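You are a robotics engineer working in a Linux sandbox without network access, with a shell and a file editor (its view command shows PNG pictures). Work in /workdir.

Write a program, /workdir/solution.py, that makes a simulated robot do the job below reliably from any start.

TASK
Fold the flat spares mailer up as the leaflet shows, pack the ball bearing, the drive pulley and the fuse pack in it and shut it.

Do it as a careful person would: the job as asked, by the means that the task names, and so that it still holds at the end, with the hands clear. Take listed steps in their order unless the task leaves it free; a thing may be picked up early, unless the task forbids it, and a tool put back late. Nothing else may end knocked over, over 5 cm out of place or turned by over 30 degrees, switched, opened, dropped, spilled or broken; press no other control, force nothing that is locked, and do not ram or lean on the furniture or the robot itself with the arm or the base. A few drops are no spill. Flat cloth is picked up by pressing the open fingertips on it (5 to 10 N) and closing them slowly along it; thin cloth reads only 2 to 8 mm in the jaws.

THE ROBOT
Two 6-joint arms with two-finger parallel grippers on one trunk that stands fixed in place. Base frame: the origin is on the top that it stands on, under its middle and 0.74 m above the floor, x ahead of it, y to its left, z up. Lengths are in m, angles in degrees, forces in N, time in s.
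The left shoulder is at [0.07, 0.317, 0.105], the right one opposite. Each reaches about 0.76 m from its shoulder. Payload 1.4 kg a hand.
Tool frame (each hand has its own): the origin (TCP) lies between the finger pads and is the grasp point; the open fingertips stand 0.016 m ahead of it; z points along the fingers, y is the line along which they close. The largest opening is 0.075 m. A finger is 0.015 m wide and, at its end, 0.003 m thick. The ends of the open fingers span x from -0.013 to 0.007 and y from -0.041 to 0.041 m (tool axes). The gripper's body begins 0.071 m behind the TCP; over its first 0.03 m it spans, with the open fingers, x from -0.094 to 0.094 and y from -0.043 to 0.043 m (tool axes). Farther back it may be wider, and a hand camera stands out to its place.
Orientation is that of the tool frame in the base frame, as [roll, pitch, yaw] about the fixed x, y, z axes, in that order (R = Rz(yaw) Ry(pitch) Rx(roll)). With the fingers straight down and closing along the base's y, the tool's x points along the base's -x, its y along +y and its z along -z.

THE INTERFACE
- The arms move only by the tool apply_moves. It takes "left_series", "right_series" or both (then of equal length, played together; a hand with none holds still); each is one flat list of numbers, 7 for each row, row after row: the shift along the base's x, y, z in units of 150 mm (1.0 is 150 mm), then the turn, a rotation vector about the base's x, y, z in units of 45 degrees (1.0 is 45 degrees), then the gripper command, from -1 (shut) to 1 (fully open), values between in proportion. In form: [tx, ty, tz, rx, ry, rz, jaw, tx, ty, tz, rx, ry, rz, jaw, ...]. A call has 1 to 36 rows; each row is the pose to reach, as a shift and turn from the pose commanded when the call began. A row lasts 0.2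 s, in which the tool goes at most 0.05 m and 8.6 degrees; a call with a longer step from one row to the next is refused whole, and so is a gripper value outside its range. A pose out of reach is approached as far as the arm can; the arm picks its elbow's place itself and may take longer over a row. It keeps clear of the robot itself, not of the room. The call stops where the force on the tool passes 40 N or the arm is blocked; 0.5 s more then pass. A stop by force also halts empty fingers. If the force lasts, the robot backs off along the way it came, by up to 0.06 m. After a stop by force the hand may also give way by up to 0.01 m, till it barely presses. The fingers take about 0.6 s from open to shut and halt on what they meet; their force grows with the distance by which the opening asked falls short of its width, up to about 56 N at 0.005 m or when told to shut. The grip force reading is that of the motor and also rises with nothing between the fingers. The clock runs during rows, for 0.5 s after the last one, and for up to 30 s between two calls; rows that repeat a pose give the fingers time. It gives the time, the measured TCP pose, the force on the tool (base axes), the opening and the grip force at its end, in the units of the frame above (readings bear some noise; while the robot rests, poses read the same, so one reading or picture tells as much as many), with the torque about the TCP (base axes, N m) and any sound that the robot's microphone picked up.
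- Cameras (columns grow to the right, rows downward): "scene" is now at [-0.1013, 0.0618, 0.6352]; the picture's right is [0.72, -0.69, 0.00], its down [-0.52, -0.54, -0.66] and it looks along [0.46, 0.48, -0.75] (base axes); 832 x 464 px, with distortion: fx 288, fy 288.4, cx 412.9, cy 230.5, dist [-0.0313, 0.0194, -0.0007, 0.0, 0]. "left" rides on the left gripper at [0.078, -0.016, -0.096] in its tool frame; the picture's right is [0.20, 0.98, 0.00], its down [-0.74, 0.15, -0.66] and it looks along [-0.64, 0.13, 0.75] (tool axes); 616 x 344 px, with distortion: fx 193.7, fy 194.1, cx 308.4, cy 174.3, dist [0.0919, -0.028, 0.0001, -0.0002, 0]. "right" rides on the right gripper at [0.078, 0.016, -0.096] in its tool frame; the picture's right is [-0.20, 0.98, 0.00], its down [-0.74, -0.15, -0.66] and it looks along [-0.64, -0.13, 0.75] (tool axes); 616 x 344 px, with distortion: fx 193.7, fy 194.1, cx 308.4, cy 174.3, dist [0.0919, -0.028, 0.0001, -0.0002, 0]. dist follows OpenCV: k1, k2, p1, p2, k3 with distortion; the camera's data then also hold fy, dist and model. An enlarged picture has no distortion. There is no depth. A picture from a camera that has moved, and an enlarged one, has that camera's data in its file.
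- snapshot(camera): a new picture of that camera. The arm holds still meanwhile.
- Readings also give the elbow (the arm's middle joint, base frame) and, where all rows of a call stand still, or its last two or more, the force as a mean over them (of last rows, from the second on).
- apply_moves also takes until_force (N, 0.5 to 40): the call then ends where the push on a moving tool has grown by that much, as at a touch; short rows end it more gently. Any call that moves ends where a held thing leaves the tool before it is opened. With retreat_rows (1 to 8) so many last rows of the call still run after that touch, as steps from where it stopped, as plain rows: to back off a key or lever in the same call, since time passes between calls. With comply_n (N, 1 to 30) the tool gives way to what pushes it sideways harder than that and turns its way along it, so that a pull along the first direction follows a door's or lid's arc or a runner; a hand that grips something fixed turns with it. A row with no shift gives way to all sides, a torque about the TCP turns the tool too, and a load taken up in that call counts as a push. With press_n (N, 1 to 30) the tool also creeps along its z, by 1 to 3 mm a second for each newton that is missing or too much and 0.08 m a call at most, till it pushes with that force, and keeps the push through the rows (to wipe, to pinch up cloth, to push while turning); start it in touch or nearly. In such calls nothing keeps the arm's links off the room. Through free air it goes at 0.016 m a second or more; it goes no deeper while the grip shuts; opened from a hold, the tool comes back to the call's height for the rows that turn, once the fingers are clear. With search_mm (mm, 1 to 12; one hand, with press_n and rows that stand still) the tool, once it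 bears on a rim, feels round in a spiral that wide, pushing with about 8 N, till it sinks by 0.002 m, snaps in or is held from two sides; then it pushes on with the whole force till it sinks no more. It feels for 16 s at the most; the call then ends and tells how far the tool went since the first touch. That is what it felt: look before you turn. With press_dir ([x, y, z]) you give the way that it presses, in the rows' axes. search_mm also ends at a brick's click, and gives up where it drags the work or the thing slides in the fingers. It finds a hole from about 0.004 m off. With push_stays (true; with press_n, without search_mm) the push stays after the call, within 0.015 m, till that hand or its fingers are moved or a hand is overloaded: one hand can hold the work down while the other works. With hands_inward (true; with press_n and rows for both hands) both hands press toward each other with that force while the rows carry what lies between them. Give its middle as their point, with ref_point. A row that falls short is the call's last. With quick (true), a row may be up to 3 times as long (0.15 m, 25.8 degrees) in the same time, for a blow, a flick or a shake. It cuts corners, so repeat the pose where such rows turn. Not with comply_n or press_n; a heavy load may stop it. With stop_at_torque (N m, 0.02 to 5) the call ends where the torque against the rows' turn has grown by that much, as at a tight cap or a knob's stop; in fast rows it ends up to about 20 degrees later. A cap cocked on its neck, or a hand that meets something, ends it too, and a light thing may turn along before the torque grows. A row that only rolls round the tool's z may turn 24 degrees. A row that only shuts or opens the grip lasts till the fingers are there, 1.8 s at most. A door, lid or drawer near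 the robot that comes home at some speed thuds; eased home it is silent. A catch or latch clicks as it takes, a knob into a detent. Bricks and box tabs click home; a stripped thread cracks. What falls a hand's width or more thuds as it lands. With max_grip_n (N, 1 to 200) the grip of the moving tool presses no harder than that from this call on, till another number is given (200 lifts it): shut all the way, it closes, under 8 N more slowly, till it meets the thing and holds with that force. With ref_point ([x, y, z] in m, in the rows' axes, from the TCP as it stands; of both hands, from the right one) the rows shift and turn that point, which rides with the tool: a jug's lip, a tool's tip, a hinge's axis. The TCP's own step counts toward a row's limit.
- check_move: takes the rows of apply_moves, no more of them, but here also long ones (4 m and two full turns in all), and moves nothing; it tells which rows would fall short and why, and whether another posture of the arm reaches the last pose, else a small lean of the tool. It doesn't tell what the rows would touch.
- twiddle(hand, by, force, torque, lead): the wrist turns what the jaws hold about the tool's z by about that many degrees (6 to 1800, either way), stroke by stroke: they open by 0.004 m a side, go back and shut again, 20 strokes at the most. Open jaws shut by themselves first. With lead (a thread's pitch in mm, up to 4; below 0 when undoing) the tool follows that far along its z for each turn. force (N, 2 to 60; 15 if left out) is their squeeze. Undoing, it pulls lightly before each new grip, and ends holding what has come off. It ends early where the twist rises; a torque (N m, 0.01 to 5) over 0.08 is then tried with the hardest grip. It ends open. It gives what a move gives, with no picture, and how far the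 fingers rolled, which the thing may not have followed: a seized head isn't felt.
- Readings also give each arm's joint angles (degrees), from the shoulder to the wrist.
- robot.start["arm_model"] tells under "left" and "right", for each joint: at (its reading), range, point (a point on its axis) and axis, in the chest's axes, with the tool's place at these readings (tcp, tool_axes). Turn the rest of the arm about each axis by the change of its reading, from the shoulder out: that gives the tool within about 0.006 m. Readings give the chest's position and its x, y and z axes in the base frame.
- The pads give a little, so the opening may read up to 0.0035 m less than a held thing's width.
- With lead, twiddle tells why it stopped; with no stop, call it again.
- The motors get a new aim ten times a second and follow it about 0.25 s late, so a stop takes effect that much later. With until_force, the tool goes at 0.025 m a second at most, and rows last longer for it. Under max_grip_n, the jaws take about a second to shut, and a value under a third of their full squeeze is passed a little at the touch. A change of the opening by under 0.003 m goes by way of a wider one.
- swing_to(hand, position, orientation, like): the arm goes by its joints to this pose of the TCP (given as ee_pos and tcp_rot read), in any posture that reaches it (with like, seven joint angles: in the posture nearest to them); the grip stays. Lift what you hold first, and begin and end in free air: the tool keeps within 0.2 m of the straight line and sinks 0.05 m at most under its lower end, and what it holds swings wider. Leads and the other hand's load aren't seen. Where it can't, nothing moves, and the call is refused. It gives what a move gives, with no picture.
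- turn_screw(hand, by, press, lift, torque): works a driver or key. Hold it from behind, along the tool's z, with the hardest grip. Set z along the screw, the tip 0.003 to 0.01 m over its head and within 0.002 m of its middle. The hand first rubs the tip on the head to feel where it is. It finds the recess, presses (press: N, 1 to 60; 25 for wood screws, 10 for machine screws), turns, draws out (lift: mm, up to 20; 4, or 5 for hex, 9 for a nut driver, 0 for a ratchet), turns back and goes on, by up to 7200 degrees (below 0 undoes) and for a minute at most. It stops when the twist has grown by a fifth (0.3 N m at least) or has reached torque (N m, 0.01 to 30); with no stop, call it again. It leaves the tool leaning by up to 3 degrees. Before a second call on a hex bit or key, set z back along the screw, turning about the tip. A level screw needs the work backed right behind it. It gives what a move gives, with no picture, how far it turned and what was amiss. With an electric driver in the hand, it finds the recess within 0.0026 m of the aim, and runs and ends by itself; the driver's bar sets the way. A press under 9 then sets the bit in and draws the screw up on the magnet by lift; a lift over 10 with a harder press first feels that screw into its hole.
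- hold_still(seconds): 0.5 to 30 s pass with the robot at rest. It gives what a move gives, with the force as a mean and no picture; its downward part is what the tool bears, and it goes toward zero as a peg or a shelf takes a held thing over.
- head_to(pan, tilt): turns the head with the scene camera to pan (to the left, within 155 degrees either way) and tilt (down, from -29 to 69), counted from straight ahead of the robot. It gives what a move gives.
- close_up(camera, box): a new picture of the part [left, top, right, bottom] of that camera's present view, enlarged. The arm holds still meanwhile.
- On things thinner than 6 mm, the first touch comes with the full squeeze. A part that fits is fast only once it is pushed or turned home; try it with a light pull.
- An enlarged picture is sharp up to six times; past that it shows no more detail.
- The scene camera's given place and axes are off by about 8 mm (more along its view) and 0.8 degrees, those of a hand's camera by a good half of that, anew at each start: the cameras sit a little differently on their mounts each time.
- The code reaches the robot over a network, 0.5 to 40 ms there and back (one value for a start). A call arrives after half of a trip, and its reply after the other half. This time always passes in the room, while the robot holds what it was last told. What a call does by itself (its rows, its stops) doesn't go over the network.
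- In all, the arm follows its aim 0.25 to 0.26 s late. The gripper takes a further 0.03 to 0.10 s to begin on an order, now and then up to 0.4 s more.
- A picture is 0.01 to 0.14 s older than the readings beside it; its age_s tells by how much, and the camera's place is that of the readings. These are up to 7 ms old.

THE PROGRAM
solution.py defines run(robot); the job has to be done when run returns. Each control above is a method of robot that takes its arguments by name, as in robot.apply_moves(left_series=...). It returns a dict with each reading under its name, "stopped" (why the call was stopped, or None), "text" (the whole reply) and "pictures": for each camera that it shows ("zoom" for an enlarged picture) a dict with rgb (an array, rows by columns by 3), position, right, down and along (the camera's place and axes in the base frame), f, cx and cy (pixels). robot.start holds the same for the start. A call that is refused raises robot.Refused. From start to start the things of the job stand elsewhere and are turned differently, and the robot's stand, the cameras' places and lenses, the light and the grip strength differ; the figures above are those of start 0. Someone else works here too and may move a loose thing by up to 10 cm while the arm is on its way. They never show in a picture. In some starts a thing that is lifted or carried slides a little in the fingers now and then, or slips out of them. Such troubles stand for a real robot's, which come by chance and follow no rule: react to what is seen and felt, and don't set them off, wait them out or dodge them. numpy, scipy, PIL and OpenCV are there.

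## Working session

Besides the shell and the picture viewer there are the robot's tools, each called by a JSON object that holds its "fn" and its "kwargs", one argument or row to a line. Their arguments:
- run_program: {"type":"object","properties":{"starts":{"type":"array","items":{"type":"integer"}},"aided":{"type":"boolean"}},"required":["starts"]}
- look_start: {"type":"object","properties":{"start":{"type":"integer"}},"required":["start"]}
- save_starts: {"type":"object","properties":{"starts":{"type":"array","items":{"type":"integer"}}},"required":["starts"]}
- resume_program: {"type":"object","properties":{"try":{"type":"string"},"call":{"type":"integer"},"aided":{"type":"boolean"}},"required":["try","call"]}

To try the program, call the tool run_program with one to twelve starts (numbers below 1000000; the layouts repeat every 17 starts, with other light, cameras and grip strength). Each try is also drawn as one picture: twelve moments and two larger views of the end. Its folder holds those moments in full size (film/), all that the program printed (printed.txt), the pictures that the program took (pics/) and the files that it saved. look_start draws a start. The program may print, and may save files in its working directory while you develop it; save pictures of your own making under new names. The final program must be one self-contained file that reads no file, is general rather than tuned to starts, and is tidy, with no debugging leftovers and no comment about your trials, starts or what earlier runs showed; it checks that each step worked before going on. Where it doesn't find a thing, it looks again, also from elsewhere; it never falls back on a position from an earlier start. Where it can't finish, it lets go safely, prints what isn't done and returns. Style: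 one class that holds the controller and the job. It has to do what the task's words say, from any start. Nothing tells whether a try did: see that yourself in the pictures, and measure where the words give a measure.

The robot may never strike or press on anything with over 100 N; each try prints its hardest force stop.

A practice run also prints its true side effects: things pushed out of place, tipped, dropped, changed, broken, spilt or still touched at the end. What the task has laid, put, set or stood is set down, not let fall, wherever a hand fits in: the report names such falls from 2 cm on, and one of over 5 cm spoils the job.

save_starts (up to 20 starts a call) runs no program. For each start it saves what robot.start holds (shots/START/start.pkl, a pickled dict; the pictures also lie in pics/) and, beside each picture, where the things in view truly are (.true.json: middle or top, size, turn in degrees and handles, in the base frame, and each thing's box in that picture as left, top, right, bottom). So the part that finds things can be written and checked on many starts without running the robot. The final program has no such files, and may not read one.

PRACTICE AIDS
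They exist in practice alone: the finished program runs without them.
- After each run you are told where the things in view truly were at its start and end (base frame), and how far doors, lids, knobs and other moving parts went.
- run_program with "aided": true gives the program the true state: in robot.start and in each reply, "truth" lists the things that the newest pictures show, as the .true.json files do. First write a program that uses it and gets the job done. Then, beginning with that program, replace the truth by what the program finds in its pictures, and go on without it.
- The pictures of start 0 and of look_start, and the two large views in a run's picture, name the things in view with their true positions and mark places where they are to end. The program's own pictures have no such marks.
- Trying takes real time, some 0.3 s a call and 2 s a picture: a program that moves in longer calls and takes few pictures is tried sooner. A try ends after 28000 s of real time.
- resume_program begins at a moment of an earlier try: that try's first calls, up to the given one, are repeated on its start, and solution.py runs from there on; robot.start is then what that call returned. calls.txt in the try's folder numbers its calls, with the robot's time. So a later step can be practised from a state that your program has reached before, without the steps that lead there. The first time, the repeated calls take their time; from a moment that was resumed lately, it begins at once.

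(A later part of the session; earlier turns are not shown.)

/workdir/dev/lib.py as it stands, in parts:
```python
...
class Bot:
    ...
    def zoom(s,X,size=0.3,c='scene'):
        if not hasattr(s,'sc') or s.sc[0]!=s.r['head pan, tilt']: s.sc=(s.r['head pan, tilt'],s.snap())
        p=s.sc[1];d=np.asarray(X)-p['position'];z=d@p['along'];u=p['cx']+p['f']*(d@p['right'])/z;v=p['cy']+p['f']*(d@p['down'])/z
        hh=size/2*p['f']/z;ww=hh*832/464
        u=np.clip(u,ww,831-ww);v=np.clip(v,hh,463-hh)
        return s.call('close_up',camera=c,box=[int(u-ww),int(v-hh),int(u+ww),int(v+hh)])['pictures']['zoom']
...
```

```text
truly, parts that move: flat spares mailer right front ear turns from 90 (shut) to 0 (open) degrees: -0 at the start, -35.5 to 158.1 on the way, 89.6 at the end; flat spares mailer left front ear turns from 90 (shut) to 0 (open) degrees: -0 at the start, -43.5 to 157.5 on the way, 89.6 at the end; flat spares mailer left side turns from 90 (shut) to 0 (open) degrees: 0 at the start, 0 to 150.4 on the way, 89.8 at the end; flat spares mailer left back ear turns from 90 (shut) to 0 (open) degrees: 0 at the start, -43.4 to 156.6 on the way, 89.4 at the end; flat spares mailer right side turns from 90 (shut) to 0 (open) degrees: 0 at the start, 0 to 148.4 on the way, 89.8 at the end; flat spares mailer inner wall turns from 90 (shut) to 0 (open) degrees: -0 at the start, -0 to 140.4 on the way, 88.1 at the end; flat spares mailer wall top turns from 90 (shut) to 0 (open) degrees: -0 at the start, -0.2 to 93 on the way, 91 at the end; flat spares mailer front wall turns from 90 (shut) to 0 (open) degrees: -0 at the start, -0.1 to 90.6 on the way, 89.4 at the end
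A step was cut short: a hand fell short of its path
A step was cut short: the inner wall has jammed between the fingers
The mailer is folded, packed and shut.

start 1126: the program ran to its end; ended at 1145 s after 502 calls; force stops 0; side effects: none; picture: runs/121_start1126/film.png
truly, at the start (base frame, m): flat spares mailer middle [0.258, 0.089, 0.002], turned -12.0 degrees; ball bearing middle [0.223, 0.487, 0.009], turned 112.0 degrees; flat spares mailer inside top [0.258, 0.09, 0.003], turned -12.0 degrees; drive pulley middle [0.384, -0.153, 0.009], turned -179.0 degrees; fuse pack middle [0.193, 0.609, 0.009], turned 1.0 degrees; flat spares mailer right lid wing middle [0.398, 0.248, 0.002], turned to 0.0 degrees (shut 90.0, open 0.0); flat spares mailer lid flap middle [0.312, 0.348, 0.002], turned to 0.0 degrees (shut 90.0, open 0.0); flat spares mailer lid middle [0.295, 0.266, 0.002], turned to -0.0 degrees (shut 90.0, open 0.0); flat spares mailer right back ear middle [0.39, 0.156, 0.002], turned to 0.0 degrees (shut 90.0, open 0.0); flat spares mailer back wall middle [0.277, 0.18, 0.002], turned to -0.0 degrees (shut 90.0, open 0.0); flat spares mailer left lid wing middle [0.193, 0.29, 0.002], turned to 0.0 degrees (shut 90.0, open 0.0); flat spares mailer right side middle [0.371, 0.065, 0.002], turned to 0.0 degrees (shut 90.0, open 0.0); flat spares mailer left back ear middle [0.164, 0.203, 0.002], turned to 0.0 degrees (shut 90.0, open 0.0); flat spares mailer right front ear middle [0.352, -0.028, 0.002], turned to -0.0 degrees (shut 90.0, open 0.0); flat spares mailer inner wall middle [0.228, -0.056, 0.002], turned to 0.0 degrees (shut 90.0, open 0.0); flat spares mailer left side middle [0.145, 0.112, 0.002], turned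 to 0.0 degrees (shut 90.0, open 0.0)
truly, at the end (base frame, m): flat spares mailer middle [0.283, 0.028, 0.002], turned -91.0 degrees; ball bearing middle [0.266, 0.069, 0.012], turned 71.0 degrees; flat spares mailer inside top [0.285, 0.028, 0.003], turned -91.0 degrees; drive pulley middle [0.272, -0.008, 0.012], turned 77.0 degrees; fuse pack middle [0.315, 0.031, 0.012], turned -91.0 degrees; flat spares mailer left side middle [0.284, 0.12, 0.026], turned to 89.8 degrees (shut 90.0, open 0.0); flat spares mailer left lid wing middle [0.289, 0.115, 0.028], turned to 90.2 degrees (shut 90.0, open 0.0); flat spares mailer right side middle [0.281, -0.063, 0.026], turned to 90.2 degrees (shut 90.0, open 0.0); flat spares mailer right lid wing middle [0.286, -0.059, 0.028], turned to 90.4 degrees (shut 90.0, open 0.0); flat spares mailer left back ear middle [0.35, 0.092, 0.026], turned to 89.4 degrees (shut 90.0, open 0.0); flat spares mailer right front ear middle [0.216, -0.033, 0.025], turned to 89.6 degrees (shut 90.0, open 0.0); flat spares mailer right back ear middle [0.348, -0.037, 0.025], turned to 89.4 degrees (shut 90.0, open 0.0); flat spares mailer wall top middle [0.217, 0.029, 0.049], turned to 91.3 degrees (shut 90.0, open 0.0); flat spares mailer lid middle [0.29, 0.028, 0.046], turned to 95.3 degrees (shut 90.0, open 0.0); flat spares mailer inner wall middle [0.221, 0.029, 0.026], turned to 87.9 degrees (shut 90.0, open 0.0); flat spares mailer lid flap middle [0.225, 0.029, 0.023], turned to 84.3 degrees (shut 90.0, open 0.0)
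truly, parts that move: flat spares mailer right lid wing turns from 90 (shut) to 0 (open) degrees: 0 at the start, 0 to 152.7 on the way, 90.4 at the end; flat spares mailer lid flap turns from 90 (shut) to 0 (open) degrees: 0 at the start, -2.8 to 125.7 on the way, 84.3 at the end; flat spares mailer lid turns from 90 (shut) to 0 (open) degrees: -0 at the start, -1.4 to 95.4 on the way, 95.3 at the end; flat spares mailer right back ear turns from 90 (shut) to 0 (open) degrees: 0 at the start, -67.3 to 156 on the way, 89.4 at the end; flat spares mailer back wall turns from 90 (shut) to 0 (open) degrees: -0 at the start, -1 to 87.6 on the way, 87.6 at the end; flat spares mailer left lid wing turns from 90 (shut) to 0 (open) degrees: 0 at the start, 0 to 152.4 on the way, 90.2 at the end; flat spares mailer right side turns from 90 (shut) to 0 (open) degrees: 0 at the start, 0 to 157.5 on the way, 90.2 at the end; flat spares mailer left back ear turns from 90 (shut) to 0 (open) degrees: 0 at the start, -24.7 to 155.5 on the way, 89.4 at the end
The mailer is folded, packed and shut.

start 1127: the program ran to its end; ended at 1177 s after 516 calls; force stops 0; side effects: none; picture: runs/121_start1127/film.png
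truly, at the start (base frame, m): flat spares mailer middle [0.223, 0.298, 0.002], turned 98.0 degrees; ball bearing middle [0.293, 0.485, 0.009], turned -24.0 degrees; flat spares mailer inside top [0.222, 0.298, 0.003], turned 98.0 degrees; drive pulley middle [0.34, 0.026, 0.009], turned 76.0 degrees; fuse pack middle [0.4, 0.509, 0.009], turned 132.0 degrees; leaflet middle [0.048, 0.646, 0.133], turned 94.0 degrees; flat spares mailer right side middle [0.208, 0.412, 0.002], turned to 0.0 degrees (shut 90.0, open 0.0); flat spares mailer right front ear middle [0.302, 0.425, 0.002], turned to -0.0 degrees (shut 90.0, open 0.0); flat spares mailer right back ear middle [0.116, 0.4, 0.002], turned to 0.0 degrees (shut 90.0, open 0.0); flat spares mailer right lid wing middle [0.027, 0.377, 0.002], turned to 0.0 degrees (shut 90.0, open 0.0); flat spares mailer front wall middle [0.316, 0.31, 0.002], turned to -0.0 degrees (shut 90.0, open 0.0); flat spares mailer back wall middle [0.131, 0.285, 0.002], turned to -0.0 degrees (shut 90.0, open 0.0); flat spares mailer wall top middle [0.343, 0.314, 0.002], turned to -0.0 degrees (shut 90.0, open 0.0); flat spares mailer inner wall middle [0.369, 0.318, 0.002], turned to -0.0 degrees (shut 90.0, open 0.0); flat spares mailer lid middle [0.044, 0.274, 0.002], turned to -0.0 degrees (shut 90.0, open 0.0); flat spares mailer lid flap middle [-0.039, 0.262, 0.002], turned to 0.0 degrees (shut 90.0, open 0.0)
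truly, at the end (base frame, m): flat spares mailer middle [0.279, 0.028, 0.002], turned -90.0 degrees; ball bearing middle [0.261, 0.068, 0.012], turned -64.0 degrees; flat spares mailer inside top [0.281, 0.028, 0.003], turned -90.0 degrees; drive pulley middle [0.266, -0.009, 0.012], turned 15.0 degrees; fuse pack middle [0.313, 0.03, 0.012], turned -90.0 degrees; flat spares mailer left side middle [0.279, 0.119, 0.026], turned to 89.8 degrees (shut 90.0, open 0.0); flat spares mailer left lid wing middle [0.284, 0.115, 0.029], turned to 89.9 degrees (shut 90.0, open 0.0); flat spares mailer left front ear middle [0.213, 0.09, 0.026], turned to 89.6 degrees (shut 90.0, open 0.0); flat spares mailer left back ear middle [0.345, 0.092, 0.026], turned to 89.4 degrees (shut 90.0, open 0.0); flat spares mailer right side middle [0.279, -0.064, 0.026], turned to 90.5 degrees (shut 90.0, open 0.0); flat spares mailer right lid wing middle [0.284, -0.059, 0.029], turned to 90.2 degrees (shut 90.0, open 0.0); flat spares mailer lid middle [0.286, 0.028, 0.047], turned to 94.9 degrees (shut 90.0, open 0.0); flat spares mailer wall top middle [0.213, 0.028, 0.049], turned to 91.4 degrees (shut 90.0, open 0.0); flat spares mailer right front ear middle [0.213, -0.034, 0.025], turned to 89.6 degrees (shut 90.0, open 0.0); flat spares mailer lid flap middle [0.221, 0.028, 0.024], turned to 84.8 degrees (shut 90.0, open 0.0); flat spares mailer inner wall middle [0.217, 0.028, 0.026], turned to 87.8 degrees (shut 90.0, open 0.0)
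truly, parts that move: flat spares mailer right side turns from 90 (shut) to 0 (open) degrees: 0 at the start, 0 to 158 on the way, 90.5 at the end; flat spares mailer right front ear turns from 90 (shut) to 0 (open) degrees: -0 at the start, -69.2 to 158.2 on the way, 89.6 at the end; flat spares mailer right back ear turns from 90 (shut) to 0 (open) degrees: 0 at the start, -69.2 to 156 on the way, 91.9 at the end; flat spares mailer right lid wing turns from 90 (shut) to 0 (open) degrees: 0 at the start, -0.1 to 152.5 on the way, 90.2 at the end; flat spares mailer front wall turns from 90 (shut) to 0 (open) degrees: -0 at the start, -0 to 90.7 on the way, 89.4 at the end; flat spares mailer back wall turns from 90 (shut) to 0 (open) degrees: -0 at the start, -0.8 to 87.5 on the way, 87.5 at the end; flat spares mailer wall top turns from 90 (shut) to 0 (open) degrees: -0 at the start, -0.3 to 93.5 on the way, 91.4 at the end; flat spares mailer inner wall turns from 90 (shut) to 0 (open) degrees: -0 at the start, -0 to 138.5 on the way, 87.8 at the end
The mailer is folded, packed and shut.

start 1128: the program ran to its end; ended at 1221 s after 594 calls; force stops 0; side effects: none; picture: runs/121_start1128/film.png
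truly, at the start (base frame, m): flat spares mailer middle [0.229, -0.296, 0.002], turned 169.0 degrees; ball bearing middle [0.02, -0.149, 0.009], turned 140.0 degrees; flat spares mailer inside top [0.228, -0.298, 0.003], turned 169.0 degrees; drive pulley middle [0.343, -0.527, 0.009], turned 26.0 degrees; fuse pack middle [0.253, -0.021, 0.009], turned -166.0 degrees; flat spares mailer left side middle [0.342, -0.318, 0.002], turned to 0.0 degrees (shut 90.0, open 0.0); flat spares mailer left front ear middle [0.36, -0.225, 0.002], turned to -0.0 degrees (shut 90.0, open 0.0); flat spares mailer left back ear middle [0.324, -0.409, 0.002], turned to 0.0 degrees (shut 90.0, open 0.0); flat spares mailer front wall middle [0.247, -0.204, 0.002], turned to -0.0 degrees (shut 90.0, open 0.0); flat spares mailer wall top middle [0.252, -0.178, 0.002], turned to -0.0 degrees (shut 90.0, open 0.0); flat spares mailer inner wall middle [0.257, -0.151, 0.002], turned to 0.0 degrees (shut 90.0, open 0.0); flat spares mailer back wall middle [0.211, -0.388, 0.002], turned to -0.0 degrees (shut 90.0, open 0.0); flat spares mailer left lid wing middle [0.297, -0.497, 0.002], turned to 0.0 degrees (shut 90.0, open 0.0); flat spares mailer lid middle [0.194, -0.474, 0.002], turned to -0.0 degrees (shut 90.0, open 0.0); flat spares mailer right side middle [0.115, -0.274, 0.002], turned to 0.0 degrees (shut 90.0, open 0.0); flat spares mailer right front ear middle [0.134, -0.181, 0.002], turned to -0.0 degrees (shut 90.0, open 0.0)
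truly, at the end (base frame, m): flat spares mailer middle [0.295, 0.008, 0.002], turned -92.0 degrees; ball bearing middle [0.284, 0.045, 0.012], turned 118.0 degrees; flat spares mailer inside top [0.296, 0.008, 0.003], turned -92.0 degrees; flat spares mailer left side middle [0.298, 0.1, 0.026], turned to 89.8 degrees (shut 90.0, open 0.0); flat spares mailer right side middle [0.291, -0.083, 0.026], turned to 89.8 degrees (shut 90.0, open 0.0); flat spares mailer left lid wing middle [0.303, 0.095, 0.028], turned to 89.6 degrees (shut 90.0, open 0.0); flat spares mailer right lid wing middle [0.297, -0.079, 0.028], turned to 90.1 degrees (shut 90.0, open 0.0); flat spares mailer left front ear middle [0.231, 0.073, 0.026], turned to 89.6 degrees (shut 90.0, open 0.0); flat spares mailer right front ear middle [0.226, -0.052, 0.026], turned to 89.6 degrees (shut 90.0, open 0.0); flat spares mailer right back ear middle [0.358, -0.058, 0.026], turned to 89.4 degrees (shut 90.0, open 0.0); flat spares mailer left back ear middle [0.363, 0.071, 0.026], turned to 89.4 degrees (shut 90.0, open 0.0); flat spares mailer wall top middle [0.229, 0.011, 0.049], turned to 91.2 degrees (shut 90.0, open 0.0); flat spares mailer lid middle [0.302, 0.008, 0.046], turned to 95.3 degrees (shut 90.0, open 0.0); flat spares mailer inner wall middle [0.232, 0.011, 0.026], turned to 88.0 degrees (shut 90.0, open 0.0); flat spares mailer front wall middle [0.225, 0.011, 0.026], turned to 89.4 degrees (shut 90.0, open 0.0); flat spares mailer lid flap middle [0.237, 0.01, 0.023], turned to 84.3 degrees (shut 90.0, open 0.0)
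truly, parts that move: flat spares mailer left side turns from 90 (shut) to 0 (open) degrees: 0 at the start, 0 to 158.1 on the way, 89.8 at the end; flat spares mailer left front ear turns from 90 (shut) to 0 (open) degrees: -0 at the start, -69.8 to 158.2 on the way, 89.6 at the end; flat spares mailer left back ear turns from 90 (shut) to 0 (open) degrees: 0 at the start, -69.7 to 155.6 on the way, 89.4 at the end; flat spares mailer front wall turns from 90 (shut) to 0 (open) degrees: -0 at the start, -0 to 90.7 on the way, 89.4 at the end; flat spares mailer wall top turns from 90 (shut) to 0 (open) degrees: -0 at the start, -0.1 to 93.2 on the way, 91.2 at the end; flat spares mailer inner wall turns from 90 (shut) to 0 (open) degrees: 0 at the start, 0 to 133.8 on the way, 88 at the end; flat spares mailer back wall turns from 90 (shut) to 0 (open) degrees: -0 at the start, -1.2 to 87.5 on the way, 87.5 at the end; flat spares mailer left lid wing turns from 90 (shut) to 0 (open) degrees: 0 at the start, -0.2 to 151.3 on the way, 89.6 at the end
A step was cut short: a hand fell short of its path
The mailer is folded, packed and shut.

start 1133: the program ran to its end; ended at 1146 s after 522 calls; force stops 0; side effects: none; picture: runs/121_start1133/film.png
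truly, at the start (base frame, m): flat spares mailer middle [0.339, 0.046, 0.002], turned 49.0 degrees; ball bearing middle [0.626, 0.148, 0.009], turned -39.0 degrees; flat spares mailer inside top [0.337, 0.047, 0.003], turned 49.0 degrees; drive pulley middle [0.221, -0.181, 0.009], turned -166.0 degrees; fuse pack middle [0.43, 0.354, 0.009], turned -70.0 degrees; flat spares mailer right back ear middle [0.343, 0.194, 0.002], turned to 0.0 degrees (shut 90.0, open 0.0); flat spares mailer right lid wing middle [0.267, 0.246, 0.002], turned to 0.0 degrees (shut 90.0, open 0.0); flat spares mailer right side middle [0.414, 0.134, 0.002], turned to 0.0 degrees (shut 90.0, open 0.0); flat spares mailer left front ear middle [0.336, -0.103, 0.002], turned to -0.0 degrees (shut 90.0, open 0.0); flat spares mailer back wall middle [0.268, 0.107, 0.002], turned to -0.0 degrees (shut 90.0, open 0.0); flat spares mailer lid middle [0.201, 0.164, 0.002], turned to -0.0 degrees (shut 90.0, open 0.0); flat spares mailer right front ear middle [0.486, 0.072, 0.002], turned to -0.0 degrees (shut 90.0, open 0.0); flat spares mailer inner wall middle [0.451, -0.05, 0.002], turned to -0.0 degrees (shut 90.0, open 0.0); flat spares mailer wall top middle [0.43, -0.032, 0.002], turned to -0.0 degrees (shut 90.0, open 0.0); flat spares mailer lid flap middle [0.137, 0.218, 0.002], turned to 0.0 degrees (shut 90.0, open 0.0); flat spares mailer front wall middle [0.409, -0.015, 0.002], turned to -0.0 degrees (shut 90.0, open 0.0)
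truly, at the end (base frame, m): flat spares mailer middle [0.288, 0.007, 0.002], turned -92.0 degrees; ball bearing middle [0.27, 0.048, 0.012], turned 60.0 degrees; flat spares mailer inside top [0.29, 0.007, 0.003], turned -92.0 degrees; drive pulley middle [0.269, -0.03, 0.012], turned 134.0 degrees; fuse pack middle [0.318, 0.008, 0.012], turned 89.0 degrees; flat spares mailer left side middle [0.291, 0.098, 0.026], turned to 89.8 degrees (shut 90.0, open 0.0); flat spares mailer left lid wing middle [0.296, 0.094, 0.028], turned to 89.6 degrees (shut 90.0, open 0.0); flat spares mailer right side middle [0.286, -0.085, 0.026], turned to 90.5 degrees (shut 90.0, open 0.0); flat spares mailer right lid wing middle [0.291, -0.081, 0.028], turned to 89.1 degrees (shut 90.0, open 0.0); flat spares mailer left front ear middle [0.224, 0.071, 0.026], turned to 89.6 degrees (shut 90.0, open 0.0); flat spares mailer right front ear middle [0.221, -0.053, 0.025], turned to 89.6 degrees (shut 90.0, open 0.0); flat spares mailer left back ear middle [0.356, 0.069, 0.026], turned to 89.4 degrees (shut 90.0, open 0.0); flat spares mailer right back ear middle [0.352, -0.06, 0.025], turned to 89.5 degrees (shut 90.0, open 0.0); flat spares mailer wall top middle [0.222, 0.009, 0.05], turned to 90.4 degrees (shut 90.0, open 0.0); flat spares mailer lid middle [0.295, 0.006, 0.046], turned to 95.3 degrees (shut 90.0, open 0.0); flat spares mailer inner wall middle [0.226, 0.008, 0.026], turned to 88.8 degrees (shut 90.0, open 0.0)
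truly, parts that move: flat spares mailer right back ear turns from 90 (shut) to 0 (open) degrees: 0 at the start, -69.8 to 157 on the way, 89.5 at the end; flat spares mailer right lid wing turns from 90 (shut) to 0 (open) degrees: 0 at the start, 0 to 150.5 on the way, 89.1 at the end; flat spares mailer right side turns from 90 (shut) to 0 (open) degrees: 0 at the start, 0 to 158.2 on the way, 90.5 at the end; flat spares mailer left front ear turns from 90 (shut) to 0 (open) degrees: -0 at the start, -35.2 to 157.5 on the way, 89.6 at the end; flat spares mailer back wall turns from 90 (shut) to 0 (open) degrees: -0 at the start, -1 to 87.5 on the way, 87.5 at the end; flat spares mailer lid turns from 90 (shut) to 0 (open) degrees: -0 at the start, -1.3 to 95.4 on the way, 95.3 at the end; flat spares mailer right front ear turns from 90 (shut) to 0 (open) degrees: -0 at the start, -69.8 to 156.5 on the way, 89.6 at the end; flat spares mailer inner wall turns from 90 (shut) to 0 (open) degrees: -0 at the start, -0 to 138.7 on the way, 88.8 at the end
The mailer is folded, packed and shut.

start 1151: the program ran to its end; ended at 1190 s after 514 calls; force stops 0; side effects: none; picture: runs/121_start1151/film.png
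truly, at the start (base frame, m): flat spares mailer middle [0.16, 0.082, 0.002], turned -65.0 degrees; ball bearing middle [0.043, -0.106, 0.009], turned -71.0 degrees; flat spares mailer inside top [0.162, 0.083, 0.003], turned -65.0 degrees; drive pulley middle [0.002, 0.481, 0.009], turned -38.0 degrees; fuse pack middle [0.145, -0.188, 0.009], turned -38.0 degrees; flat spares mailer lid flap middle [0.399, 0.196, 0.002], turned to 0.0 degrees (shut 90.0, open 0.0); leaflet middle [0.454, -0.246, 0.133], turned -88.0 degrees; flat spares mailer left lid wing middle [0.281, 0.256, 0.002], turned to 0.0 degrees (shut 90.0, open 0.0); flat spares mailer lid middle [0.324, 0.16, 0.002], turned to -0.0 degrees (shut 90.0, open 0.0); flat spares mailer left back ear middle [0.194, 0.226, 0.002], turned to 0.0 degrees (shut 90.0, open 0.0); flat spares mailer right lid wing middle [0.371, 0.066, 0.002], turned to 0.0 degrees (shut 90.0, open 0.0); flat spares mailer back wall middle [0.244, 0.122, 0.002], turned to -0.0 degrees (shut 90.0, open 0.0); parts carton middle [0.487, 0.53, 0.032], turned -90.0 degrees; parts bin middle [0.475, 0.53, 0.038], turned -92.0 degrees; flat spares mailer right side middle [0.21, -0.022, 0.002], turned to 0.0 degrees (shut 90.0, open 0.0); flat spares mailer right back ear middle [0.293, 0.018, 0.002], turned to 0.0 degrees (shut 90.0, open 0.0)
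truly, at the end (base frame, m): flat spares mailer middle [0.217, 0.032, 0.002], turned -81.0 degrees; ball bearing middle [0.19, 0.066, 0.012], turned -65.0 degrees; flat spares mailer inside top [0.219, 0.033, 0.003], turned -81.0 degrees; drive pulley middle [0.208, -0.009, 0.012], turned -169.0 degrees; fuse pack middle [0.25, 0.036, 0.012], turned 100.0 degrees; flat spares mailer left side middle [0.203, 0.123, 0.026], turned to 89.7 degrees (shut 90.0, open 0.0); flat spares mailer left lid wing middle [0.208, 0.119, 0.029], turned to 90.0 degrees (shut 90.0, open 0.0); flat spares mailer left back ear middle [0.272, 0.107, 0.026], turned to 89.4 degrees (shut 90.0, open 0.0); leaflet middle [0.47, -0.239, 0.133], turned -91.0 degrees; flat spares mailer right side middle [0.232, -0.058, 0.026], turned to 89.7 degrees (shut 90.0, open 0.0); flat spares mailer right lid wing middle [0.236, -0.053, 0.029], turned to 89.3 degrees (shut 90.0, open 0.0); flat spares mailer back wall middle [0.287, 0.044, 0.026], turned to 87.5 degrees (shut 90.0, open 0.0); flat spares mailer lid middle [0.224, 0.033, 0.047], turned to 94.4 degrees (shut 90.0, open 0.0); flat spares mailer right back ear middle [0.293, -0.021, 0.026], turned to 89.4 degrees (shut 90.0, open 0.0); flat spares mailer wall top middle [0.152, 0.022, 0.05], turned to 90.0 degrees (shut 90.0, open 0.0); flat spares mailer lid flap middle [0.16, 0.023, 0.026], turned to 85.2 degrees (shut 90.0, open 0.0)
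truly, parts that move: flat spares mailer lid flap turns from 90 (shut) to 0 (open) degrees: 0 at the start, -1.3 to 126.1 on the way, 85.2 at the end; flat spares mailer left lid wing turns from 90 (shut) to 0 (open) degrees: 0 at the start, 0 to 152.1 on the way, 90 at the end; flat spares mailer lid turns from 90 (shut) to 0 (open) degrees: -0 at the start, -1.5 to 94.6 on the way, 94.4 at the end; flat spares mailer left back ear turns from 90 (shut) to 0 (open) degrees: 0 at the start, -55 to 157.6 on the way, 89.4 at the end; flat spares mailer right lid wing turns from 90 (shut) to 0 (open) degrees: 0 at the start, 0 to 150.8 on the way, 89.3 at the end; flat spares mailer back wall turns from 90 (shut) to 0 (open) degrees: -0 at the start, -0.9 to 87.6 on the way, 87.5 at the end; flat spares mailer right side turns from 90 (shut) to 0 (open) degrees: 0 at the start, 0 to 158.7 on the way, 89.7 at the end; flat spares mailer right back ear turns from 90 (shut) to 0 (open) degrees: 0 at the start, -71.9 to 156.3 on the way, 89.4 at the end
A step was cut short: the fuse pack is no longer there
The mailer is folded, packed and shut.

start 1137: the program ran to its end; ended at 1182 s after 518 calls; force stops 0; side effects: none; picture: runs/121_start1137/film.png
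truly, at the start (base frame, m): flat spares mailer middle [0.257, 0.215, 0.002], turned 20.0 degrees; ball bearing middle [0.406, 0.395, 0.009], turned 0.0 degrees; flat spares mailer inside top [0.256, 0.217, 0.003], turned 20.0 degrees; drive pulley middle [0.439, 0.276, 0.009], turned -13.0 degrees; fuse pack middle [0.351, 0.535, 0.009], turned -95.0 degrees; flat spares mailer right side middle [0.366, 0.254, 0.002], turned to 0.0 degrees (shut 90.0, open 0.0); flat spares mailer right back ear middle [0.334, 0.342, 0.002], turned to 0.0 degrees (shut 90.0, open 0.0); flat spares mailer right front ear middle [0.398, 0.165, 0.002], turned to -0.0 degrees (shut 90.0, open 0.0); flat spares mailer right lid wing middle [0.293, 0.424, 0.002], turned to 0.0 degrees (shut 90.0, open 0.0); flat spares mailer back wall middle [0.225, 0.303, 0.002], turned to -0.0 degrees (shut 90.0, open 0.0); flat spares mailer front wall middle [0.289, 0.127, 0.002], turned to -0.0 degrees (shut 90.0, open 0.0); flat spares mailer wall top middle [0.298, 0.102, 0.002], turned to -0.0 degrees (shut 90.0, open 0.0); flat spares mailer lid middle [0.195, 0.385, 0.002], turned to -0.0 degrees (shut 90.0, open 0.0); flat spares mailer inner wall middle [0.307, 0.076, 0.002], turned to 0.0 degrees (shut 90.0, open 0.0); flat spares mailer left side middle [0.148, 0.176, 0.002], turned to 0.0 degrees (shut 90.0, open 0.0); flat spares mailer left back ear middle [0.117, 0.263, 0.002], turned to 0.0 degrees (shut 90.0, open 0.0)
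truly, at the end (base frame, m): flat spares mailer middle [0.284, 0.011, 0.002], turned -93.0 degrees; ball bearing middle [0.269, 0.051, 0.012], turned -124.0 degrees; flat spares mailer inside top [0.286, 0.011, 0.003], turned -93.0 degrees; drive pulley middle [0.266, -0.027, 0.012], turned -110.0 degrees; fuse pack middle [0.316, 0.01, 0.012], turned 87.0 degrees; flat spares mailer left side middle [0.289, 0.102, 0.026], turned to 90.7 degrees (shut 90.0, open 0.0); flat spares mailer left lid wing middle [0.294, 0.098, 0.028], turned to 89.2 degrees (shut 90.0, open 0.0); flat spares mailer right side middle [0.279, -0.081, 0.026], turned to 89.8 degrees (shut 90.0, open 0.0); flat spares mailer right lid wing middle [0.284, -0.076, 0.028], turned to 89.3 degrees (shut 90.0, open 0.0); flat spares mailer right back ear middle [0.346, -0.057, 0.026], turned to 89.4 degrees (shut 90.0, open 0.0); flat spares mailer left back ear middle [0.353, 0.072, 0.025], turned to 89.5 degrees (shut 90.0, open 0.0); flat spares mailer right front ear middle [0.215, -0.048, 0.026], turned to 89.6 degrees (shut 90.0, open 0.0); flat spares mailer wall top middle [0.218, 0.014, 0.05], turned to 90.7 degrees (shut 90.0, open 0.0); flat spares mailer lid middle [0.291, 0.011, 0.046], turned to 95.2 degrees (shut 90.0, open 0.0); flat spares mailer inner wall middle [0.222, 0.014, 0.026], turned to 88.4 degrees (shut 90.0, open 0.0); flat spares mailer lid flap middle [0.226, 0.014, 0.024], turned to 84.4 degrees (shut 90.0, open 0.0)
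truly, parts that move: flat spares mailer right side turns from 90 (shut) to 0 (open) degrees: 0 at the start, 0 to 147.3 on the way, 89.8 at the end; flat spares mailer right back ear turns from 90 (shut) to 0 (open) degrees: 0 at the start, -30.5 to 155.2 on the way, 89.4 at the end; flat spares mailer right front ear turns from 90 (shut) to 0 (open) degrees: -0 at the start, -30.6 to 158.4 on the way, 89.6 at the end; flat spares mailer right lid wing turns from 90 (shut) to 0 (open) degrees: 0 at the start, 0 to 151.2 on the way, 89.3 at the end; flat spares mailer back wall turns from 90 (shut) to 0 (open) degrees: -0 at the start, -0.9 to 87.5 on the way, 87.5 at the end; flat spares mailer front wall turns from 90 (shut) to 0 (open) degrees: -0 at the start, -0 to 90.7 on the way, 89.4 at the end; flat spares mailer wall top turns from 90 (shut) to 0 (open) degrees: -0 at the start, -0.1 to 92.9 on the way, 90.7 at the end; flat spares mailer lid turns from 90 (shut) to 0 (open) degrees: -0 at the start, -1.4 to 95.4 on the way, 95.2 at the end
The mailer is folded, packed and shut.

start 1138: the program ran to its end; ended at 1224 s after 550 calls; force stops 0; side effects: none; picture: runs/121_start1138/film.png
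truly, at the start (base frame, m): flat spares mailer middle [0.208, 0.143, 0.002], turned 60.0 degrees; ball bearing middle [0.38, 0.452, 0.009], turned 107.0 degrees; flat spares mailer inside top [0.206, 0.144, 0.003], turned 60.0 degrees; drive pulley middle [0.392, 0.009, 0.009], turned -170.0 degrees; fuse pack middle [0.171, 0.511, 0.009], turned 73.0 degrees; flat spares mailer right front ear middle [0.348, 0.196, 0.002], turned to -0.0 degrees (shut 90.0, open 0.0); flat spares mailer right side middle [0.265, 0.243, 0.002], turned to 0.0 degrees (shut 90.0, open 0.0); flat spares mailer right back ear middle [0.185, 0.289, 0.002], turned to 0.0 degrees (shut 90.0, open 0.0); flat spares mailer front wall middle [0.289, 0.097, 0.002], turned to -0.0 degrees (shut 90.0, open 0.0); flat spares mailer wall top middle [0.313, 0.083, 0.002], turned to -0.0 degrees (shut 90.0, open 0.0); flat spares mailer inner wall middle [0.336, 0.07, 0.002], turned to -0.0 degrees (shut 90.0, open 0.0); flat spares mailer back wall middle [0.127, 0.189, 0.002], turned to -0.0 degrees (shut 90.0, open 0.0); flat spares mailer right lid wing middle [0.1, 0.326, 0.002], turned to 0.0 degrees (shut 90.0, open 0.0); flat spares mailer left front ear middle [0.233, -0.004, 0.002], turned to -0.0 degrees (shut 90.0, open 0.0); flat spares mailer left side middle [0.15, 0.043, 0.002], turned to 0.0 degrees (shut 90.0, open 0.0); flat spares mailer lid middle [0.051, 0.233, 0.002], turned to -0.0 degrees (shut 90.0, open 0.0)
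truly, at the end (base frame, m): flat spares mailer middle [0.289, 0.031, 0.002], turned -93.0 degrees; ball bearing middle [0.272, 0.07, 0.012], turned 69.0 degrees; flat spares mailer inside top [0.29, 0.031, 0.003], turned -93.0 degrees; drive pulley middle [0.269, -0.007, 0.012], turned 126.0 degrees; fuse pack middle [0.32, 0.029, 0.012], turned -94.0 degrees; flat spares mailer left side middle [0.294, 0.122, 0.026], turned to 89.7 degrees (shut 90.0, open 0.0); flat spares mailer left lid wing middle [0.299, 0.117, 0.028], turned to 89.7 degrees (shut 90.0, open 0.0); flat spares mailer right side middle [0.283, -0.061, 0.026], turned to 89.7 degrees (shut 90.0, open 0.0); flat spares mailer right lid wing middle [0.288, -0.056, 0.028], turned to 89.5 degrees (shut 90.0, open 0.0); flat spares mailer left back ear middle [0.358, 0.091, 0.026], turned to 89.4 degrees (shut 90.0, open 0.0); flat spares mailer right front ear middle [0.219, -0.028, 0.026], turned to 89.6 degrees (shut 90.0, open 0.0); flat spares mailer wall top middle [0.223, 0.035, 0.049], turned to 91.5 degrees (shut 90.0, open 0.0); flat spares mailer right back ear middle [0.351, -0.038, 0.026], turned to 89.4 degrees (shut 90.0, open 0.0); flat spares mailer lid middle [0.296, 0.03, 0.047], turned to 95.1 degrees (shut 90.0, open 0.0); flat spares mailer inner wall middle [0.227, 0.035, 0.026], turned to 87.7 degrees (shut 90.0, open 0.0); flat spares mailer lid flap middle [0.231, 0.034, 0.024], turned to 84.5 degrees (shut 90.0, open 0.0)
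truly, parts that move: flat spares mailer right front ear turns from 90 (shut) to 0 (open) degrees: -0 at the start, -60.3 to 157.6 on the way, 89.6 at the end; flat spares mailer right side turns from 90 (shut) to 0 (open) degrees: 0 at the start, 0 to 155.3 on the way, 89.7 at the end; flat spares mailer right back ear turns from 90 (shut) to 0 (open) degrees: 0 at the start, -60.2 to 156 on the way, 89.4 at the end; flat spares mailer front wall turns from 90 (shut) to 0 (open) degrees: -0 at the start, -0 to 90.6 on the way, 89.4 at the end; flat spares mailer wall top turns from 90 (shut) to 0 (open) degrees: -0 at the start, -0.4 to 93.5 on the way, 91.5 at the end; flat spares mailer inner wall turns from 90 (shut) to 0 (open) degrees: -0 at the start, -0 to 135.9 on the way, 87.7 at the end; flat spares mailer back wall turns from 90 (shut) to 0 (open) degrees: -0 at the start, -0.9 to 87.5 on the way, 87.5 at the end; flat spares mailer right lid wing turns from 90 (shut) to 0 (open) degrees: 0 at the start, 0 to 151.2 on the way, 89.5 at the end
A step was cut short: a hand fell short of its path
A step was cut short: the ball bearing has moved
The mailer is folded, packed and shut.

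start 1139: the program ran to its end; ended at 1157 s after 499 calls; force stops 0; side effects: none; picture: runs/121_start1139/film.png
truly, at the start (base frame, m): flat spares mailer middle [0.2, 0.208, 0.002], turned 95.0 degrees; ball bearing middle [0.303, 0.433, 0.009], turned 164.0 degrees; flat spares mailer inside top [0.198, 0.208, 0.003], turned 95.0 degrees; drive pulley middle [0.269, 0.004, 0.009], turned 158.0 degrees; fuse pack middle [0.357, 0.532, 0.009], turned -174.0 degrees; leaflet middle [-0.041, 0.591, 0.133], turned 78.0 degrees; flat spares mailer right side middle [0.19, 0.323, 0.002], turned to 0.0 degrees (shut 90.0, open 0.0); flat spares mailer right back ear middle [0.098, 0.315, 0.002], turned to 0.0 degrees (shut 90.0, open 0.0); flat spares mailer right front ear middle [0.284, 0.331, 0.002], turned to -0.0 degrees (shut 90.0, open 0.0); flat spares mailer right lid wing middle [0.007, 0.297, 0.002], turned to 0.0 degrees (shut 90.0, open 0.0); flat spares mailer back wall middle [0.107, 0.2, 0.002], turned to -0.0 degrees (shut 90.0, open 0.0); flat spares mailer front wall middle [0.293, 0.216, 0.002], turned to -0.0 degrees (shut 90.0, open 0.0); flat spares mailer wall top middle [0.32, 0.218, 0.002], turned to -0.0 degrees (shut 90.0, open 0.0); flat spares mailer inner wall middle [0.347, 0.221, 0.002], turned to -0.0 degrees (shut 90.0, open 0.0); flat spares mailer lid middle [0.019, 0.192, 0.002], turned to -0.0 degrees (shut 90.0, open 0.0); flat spares mailer left front ear middle [0.304, 0.101, 0.002], turned to -0.0 degrees (shut 90.0, open 0.0)
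truly, at the end (base frame, m): flat spares mailer middle [0.288, 0.027, 0.002], turned -94.0 degrees; ball bearing middle [0.272, 0.069, 0.012], turned 121.0 degrees; flat spares mailer inside top [0.29, 0.027, 0.003], turned -94.0 degrees; drive pulley middle [0.27, -0.009, 0.012], turned 154.0 degrees; fuse pack middle [0.318, 0.024, 0.012], turned 86.0 degrees; flat spares mailer left side middle [0.294, 0.119, 0.026], turned to 89.8 degrees (shut 90.0, open 0.0); flat spares mailer left lid wing middle [0.299, 0.114, 0.028], turned to 89.9 degrees (shut 90.0, open 0.0); flat spares mailer left front ear middle [0.226, 0.094, 0.026], turned to 89.6 degrees (shut 90.0, open 0.0); flat spares mailer left back ear middle [0.358, 0.087, 0.026], turned to 89.4 degrees (shut 90.0, open 0.0); flat spares mailer right side middle [0.282, -0.064, 0.026], turned to 90.1 degrees (shut 90.0, open 0.0); flat spares mailer right lid wing middle [0.287, -0.06, 0.028], turned to 89.7 degrees (shut 90.0, open 0.0); flat spares mailer wall top middle [0.222, 0.032, 0.049], turned to 91.3 degrees (shut 90.0, open 0.0); flat spares mailer lid middle [0.295, 0.027, 0.046], turned to 95.3 degrees (shut 90.0, open 0.0); flat spares mailer inner wall middle [0.226, 0.031, 0.026], turned to 87.9 degrees (shut 90.0, open 0.0); flat spares mailer lid flap middle [0.23, 0.031, 0.023], turned to 84.3 degrees (shut 90.0, open 0.0); flat spares mailer front wall middle [0.219, 0.032, 0.026], turned to 89.4 degrees (shut 90.0, open 0.0)
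truly, parts that move: flat spares mailer right side turns from 90 (shut) to 0 (open) degrees: 0 at the start, 0 to 155.7 on the way, 90.1 at the end; flat spares mailer right back ear turns from 90 (shut) to 0 (open) degrees: 0 at the start, -61.5 to 156.6 on the way, 92.3 at the end; flat spares mailer right front ear turns from 90 (shut) to 0 (open) degrees: -0 at the start, -61.5 to 158.4 on the way, 89.6 at the end; flat spares mailer right lid wing turns from 90 (shut) to 0 (open) degrees: 0 at the start, 0 to 151.4 on the way, 89.7 at the end; flat spares mailer back wall turns from 90 (shut) to 0 (open) degrees: -0 at the start, -0.8 to 87.5 on the way, 87.5 at the end; flat spares mailer front wall turns from 90 (shut) to 0 (open) degrees: -0 at the start, -0 to 90.7 on the way, 89.4 at the end; flat spares mailer wall top turns from 90 (shut) to 0 (open) degrees: -0 at the start, -0.1 to 93.3 on the way, 91.3 at the end; flat spares mailer inner wall turns from 90 (shut) to 0 (open) degrees: -0 at the start, -0 to 138.6 on the way, 87.9 at the end
The mailer is folded, packed and shut.

start 1140: the program ran to its end; ended at 1435 s after 716 calls; force stops 0; side effects: none; picture: runs/121_start1140/film.png
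truly, at the start (base frame, m): flat spares mailer middle [0.145, -0.132, 0.002], turned 98.0 degrees; ball bearing middle [0.367, 0.086, 0.009], turned -63.0 degrees; flat spares mailer inside top [0.143, -0.132, 0.003], turned 98.0 degrees; drive pulley middle [0.378, -0.23, 0.009], turned -45.0 degrees; fuse pack middle [0.344, 0.182, 0.009], turned -97.0 degrees; flat spares mailer left front ear middle [0.255, -0.233, 0.002], turned to -0.0 degrees (shut 90.0, open 0.0); flat spares mailer inner wall middle [0.291, -0.111, 0.002], turned to -0.0 degrees (shut 90.0, open 0.0); flat spares mailer wall top middle [0.264, -0.115, 0.002], turned to -0.0 degrees (shut 90.0, open 0.0); flat spares mailer front wall middle [0.237, -0.119, 0.002], turned to -0.0 degrees (shut 90.0, open 0.0); flat spares mailer left side middle [0.161, -0.246, 0.002], turned to 0.0 degrees (shut 90.0, open 0.0); flat spares mailer left back ear middle [0.069, -0.259, 0.002], turned to 0.0 degrees (shut 90.0, open 0.0); flat spares mailer right front ear middle [0.223, -0.004, 0.002], turned to -0.0 degrees (shut 90.0, open 0.0); flat spares mailer back wall middle [0.052, -0.145, 0.002], turned to -0.0 degrees (shut 90.0, open 0.0); flat spares mailer right side middle [0.129, -0.017, 0.002], turned to 0.0 degrees (shut 90.0, open 0.0); flat spares mailer left lid wing middle [-0.023, -0.261, 0.002], turned to 0.0 degrees (shut 90.0, open 0.0)
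truly, at the end (base frame, m): flat spares mailer middle [0.283, 0.005, 0.002], turned -95.0 degrees; ball bearing middle [0.268, 0.044, 0.012], turned 53.0 degrees; flat spares mailer inside top [0.285, 0.004, 0.003], turned -95.0 degrees; drive pulley middle [0.262, -0.036, 0.012], turned -64.0 degrees; fuse pack middle [0.313, 0.0, 0.012], turned -95.0 degrees; flat spares mailer left side middle [0.292, 0.096, 0.026], turned to 90.1 degrees (shut 90.0, open 0.0); flat spares mailer left lid wing middle [0.296, 0.091, 0.028], turned to 90.0 degrees (shut 90.0, open 0.0); flat spares mailer right side middle [0.275, -0.087, 0.026], turned to 89.8 degrees (shut 90.0, open 0.0); flat spares mailer right lid wing middle [0.281, -0.083, 0.028], turned to 89.7 degrees (shut 90.0, open 0.0); flat spares mailer left back ear middle [0.355, 0.063, 0.025], turned to 89.4 degrees (shut 90.0, open 0.0); flat spares mailer right back ear middle [0.344, -0.066, 0.026], turned to 89.4 degrees (shut 90.0, open 0.0); flat spares mailer right front ear middle [0.212, -0.052, 0.026], turned to 89.6 degrees (shut 90.0, open 0.0); flat spares mailer wall top middle [0.218, 0.01, 0.05], turned to 90.0 degrees (shut 90.0, open 0.0); flat spares mailer lid middle [0.291, 0.004, 0.046], turned to 95.3 degrees (shut 90.0, open 0.0); flat spares mailer inner wall middle [0.222, 0.01, 0.026], turned to 89.2 degrees (shut 90.0, open 0.0); flat spares mailer lid flap middle [0.226, 0.01, 0.023], turned to 84.3 degrees (shut 90.0, open 0.0)
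truly, parts that move: flat spares mailer left front ear turns from 90 (shut) to 0 (open) degrees: -0 at the start, -48 to 157.1 on the way, 89.6 at the end; flat spares mailer inner wall turns from 90 (shut) to 0 (open) degrees: -0 at the start, -0 to 139.1 on the way, 89.2 at the end; flat spares mailer wall top turns from 90 (shut) to 0 (open) degrees: -0 at the start, -0.2 to 92.2 on the way, 90 at the end; flat spares mailer front wall turns from 90 (shut) to 0 (open) degrees: -0 at the start, -0.1 to 90.7 on the way, 89.4 at the end; flat spares mailer left side turns from 90 (shut) to 0 (open) degrees: 0 at the start, 0 to 151.6 on the way, 90.1 at the end; flat spares mailer left back ear turns from 90 (shut) to 0 (open) degrees: 0 at the start, -47.9 to 157.1 on the way, 89.4 at the end; flat spares mailer right front ear turns from 90 (shut) to 0 (open) degrees: -0 at the start, -32.6 to 157.7 on the way, 89.6 at the end; flat spares mailer back wall turns from 90 (shut) to 0 (open) degrees: -0 at the start, -0.8 to 87.5 on the way, 87.5 at the end
A step was cut short: a hand fell short of its path
A step was cut short: the drive pulley has moved
The mailer is folded, packed and shut.
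```

```bash
cd /workdir; ls runs/121_start1128/film; python3 - <<'EOF'
import cv2,glob,numpy as np
ims=[]
for d in sorted(glob.glob('runs/121_*')):
    f=sorted(g for g in glob.glob(d+'/film/*') if 'end' not in g)[-1]
    im=cv2.resize(cv2.imread(f),(480,268));cv2.putText(im,d[-4:],(5,25),0,.8,(0,255,255),2);ims.append(im)
cv2.imwrite('/tmp/ends.png',np.vstack([np.hstack(ims[i:i+3]) for i in range(0,12,3)]))
z=sorted(glob.glob('runs/121_start1128/pics/*zoom.png'),key=lambda f:int(f.split('/')[-1].split('_')[0]))[-9:]
print(z)
ims=[cv2.resize(cv2.imread(f),(480,268)) for f in z]
cv2.imwrite('/tmp/z1128.png',np.vstack([np.hstack(ims[i:i+3]) for i in range(0,9,3)]))
EOF
```

```text
00_0s.png
01_28s.png
02_66s.png
03_114s.png
04_181s.png
05_259s.png
06_423s.png
07_525s.png
08_651s.png
09_805s.png
10_998s.png
11_1221s.png
['runs/121_start1128/pics/485_zoom.png', 'runs/121_start1128/pics/556_zoom.png', 'runs/121_start1128/pics/557_zoom.png', 'runs/121_start1128/pics/581_zoom.png', 'runs/121_start1128/pics/582_zoom.png', 'runs/121_start1128/pics/607_zoom.png', 'runs/121_start1128/pics/608_zoom.png', 'runs/121_start1128/pics/639_zoom.png', 'runs/121_start1128/pics/648_zoom.png']
```

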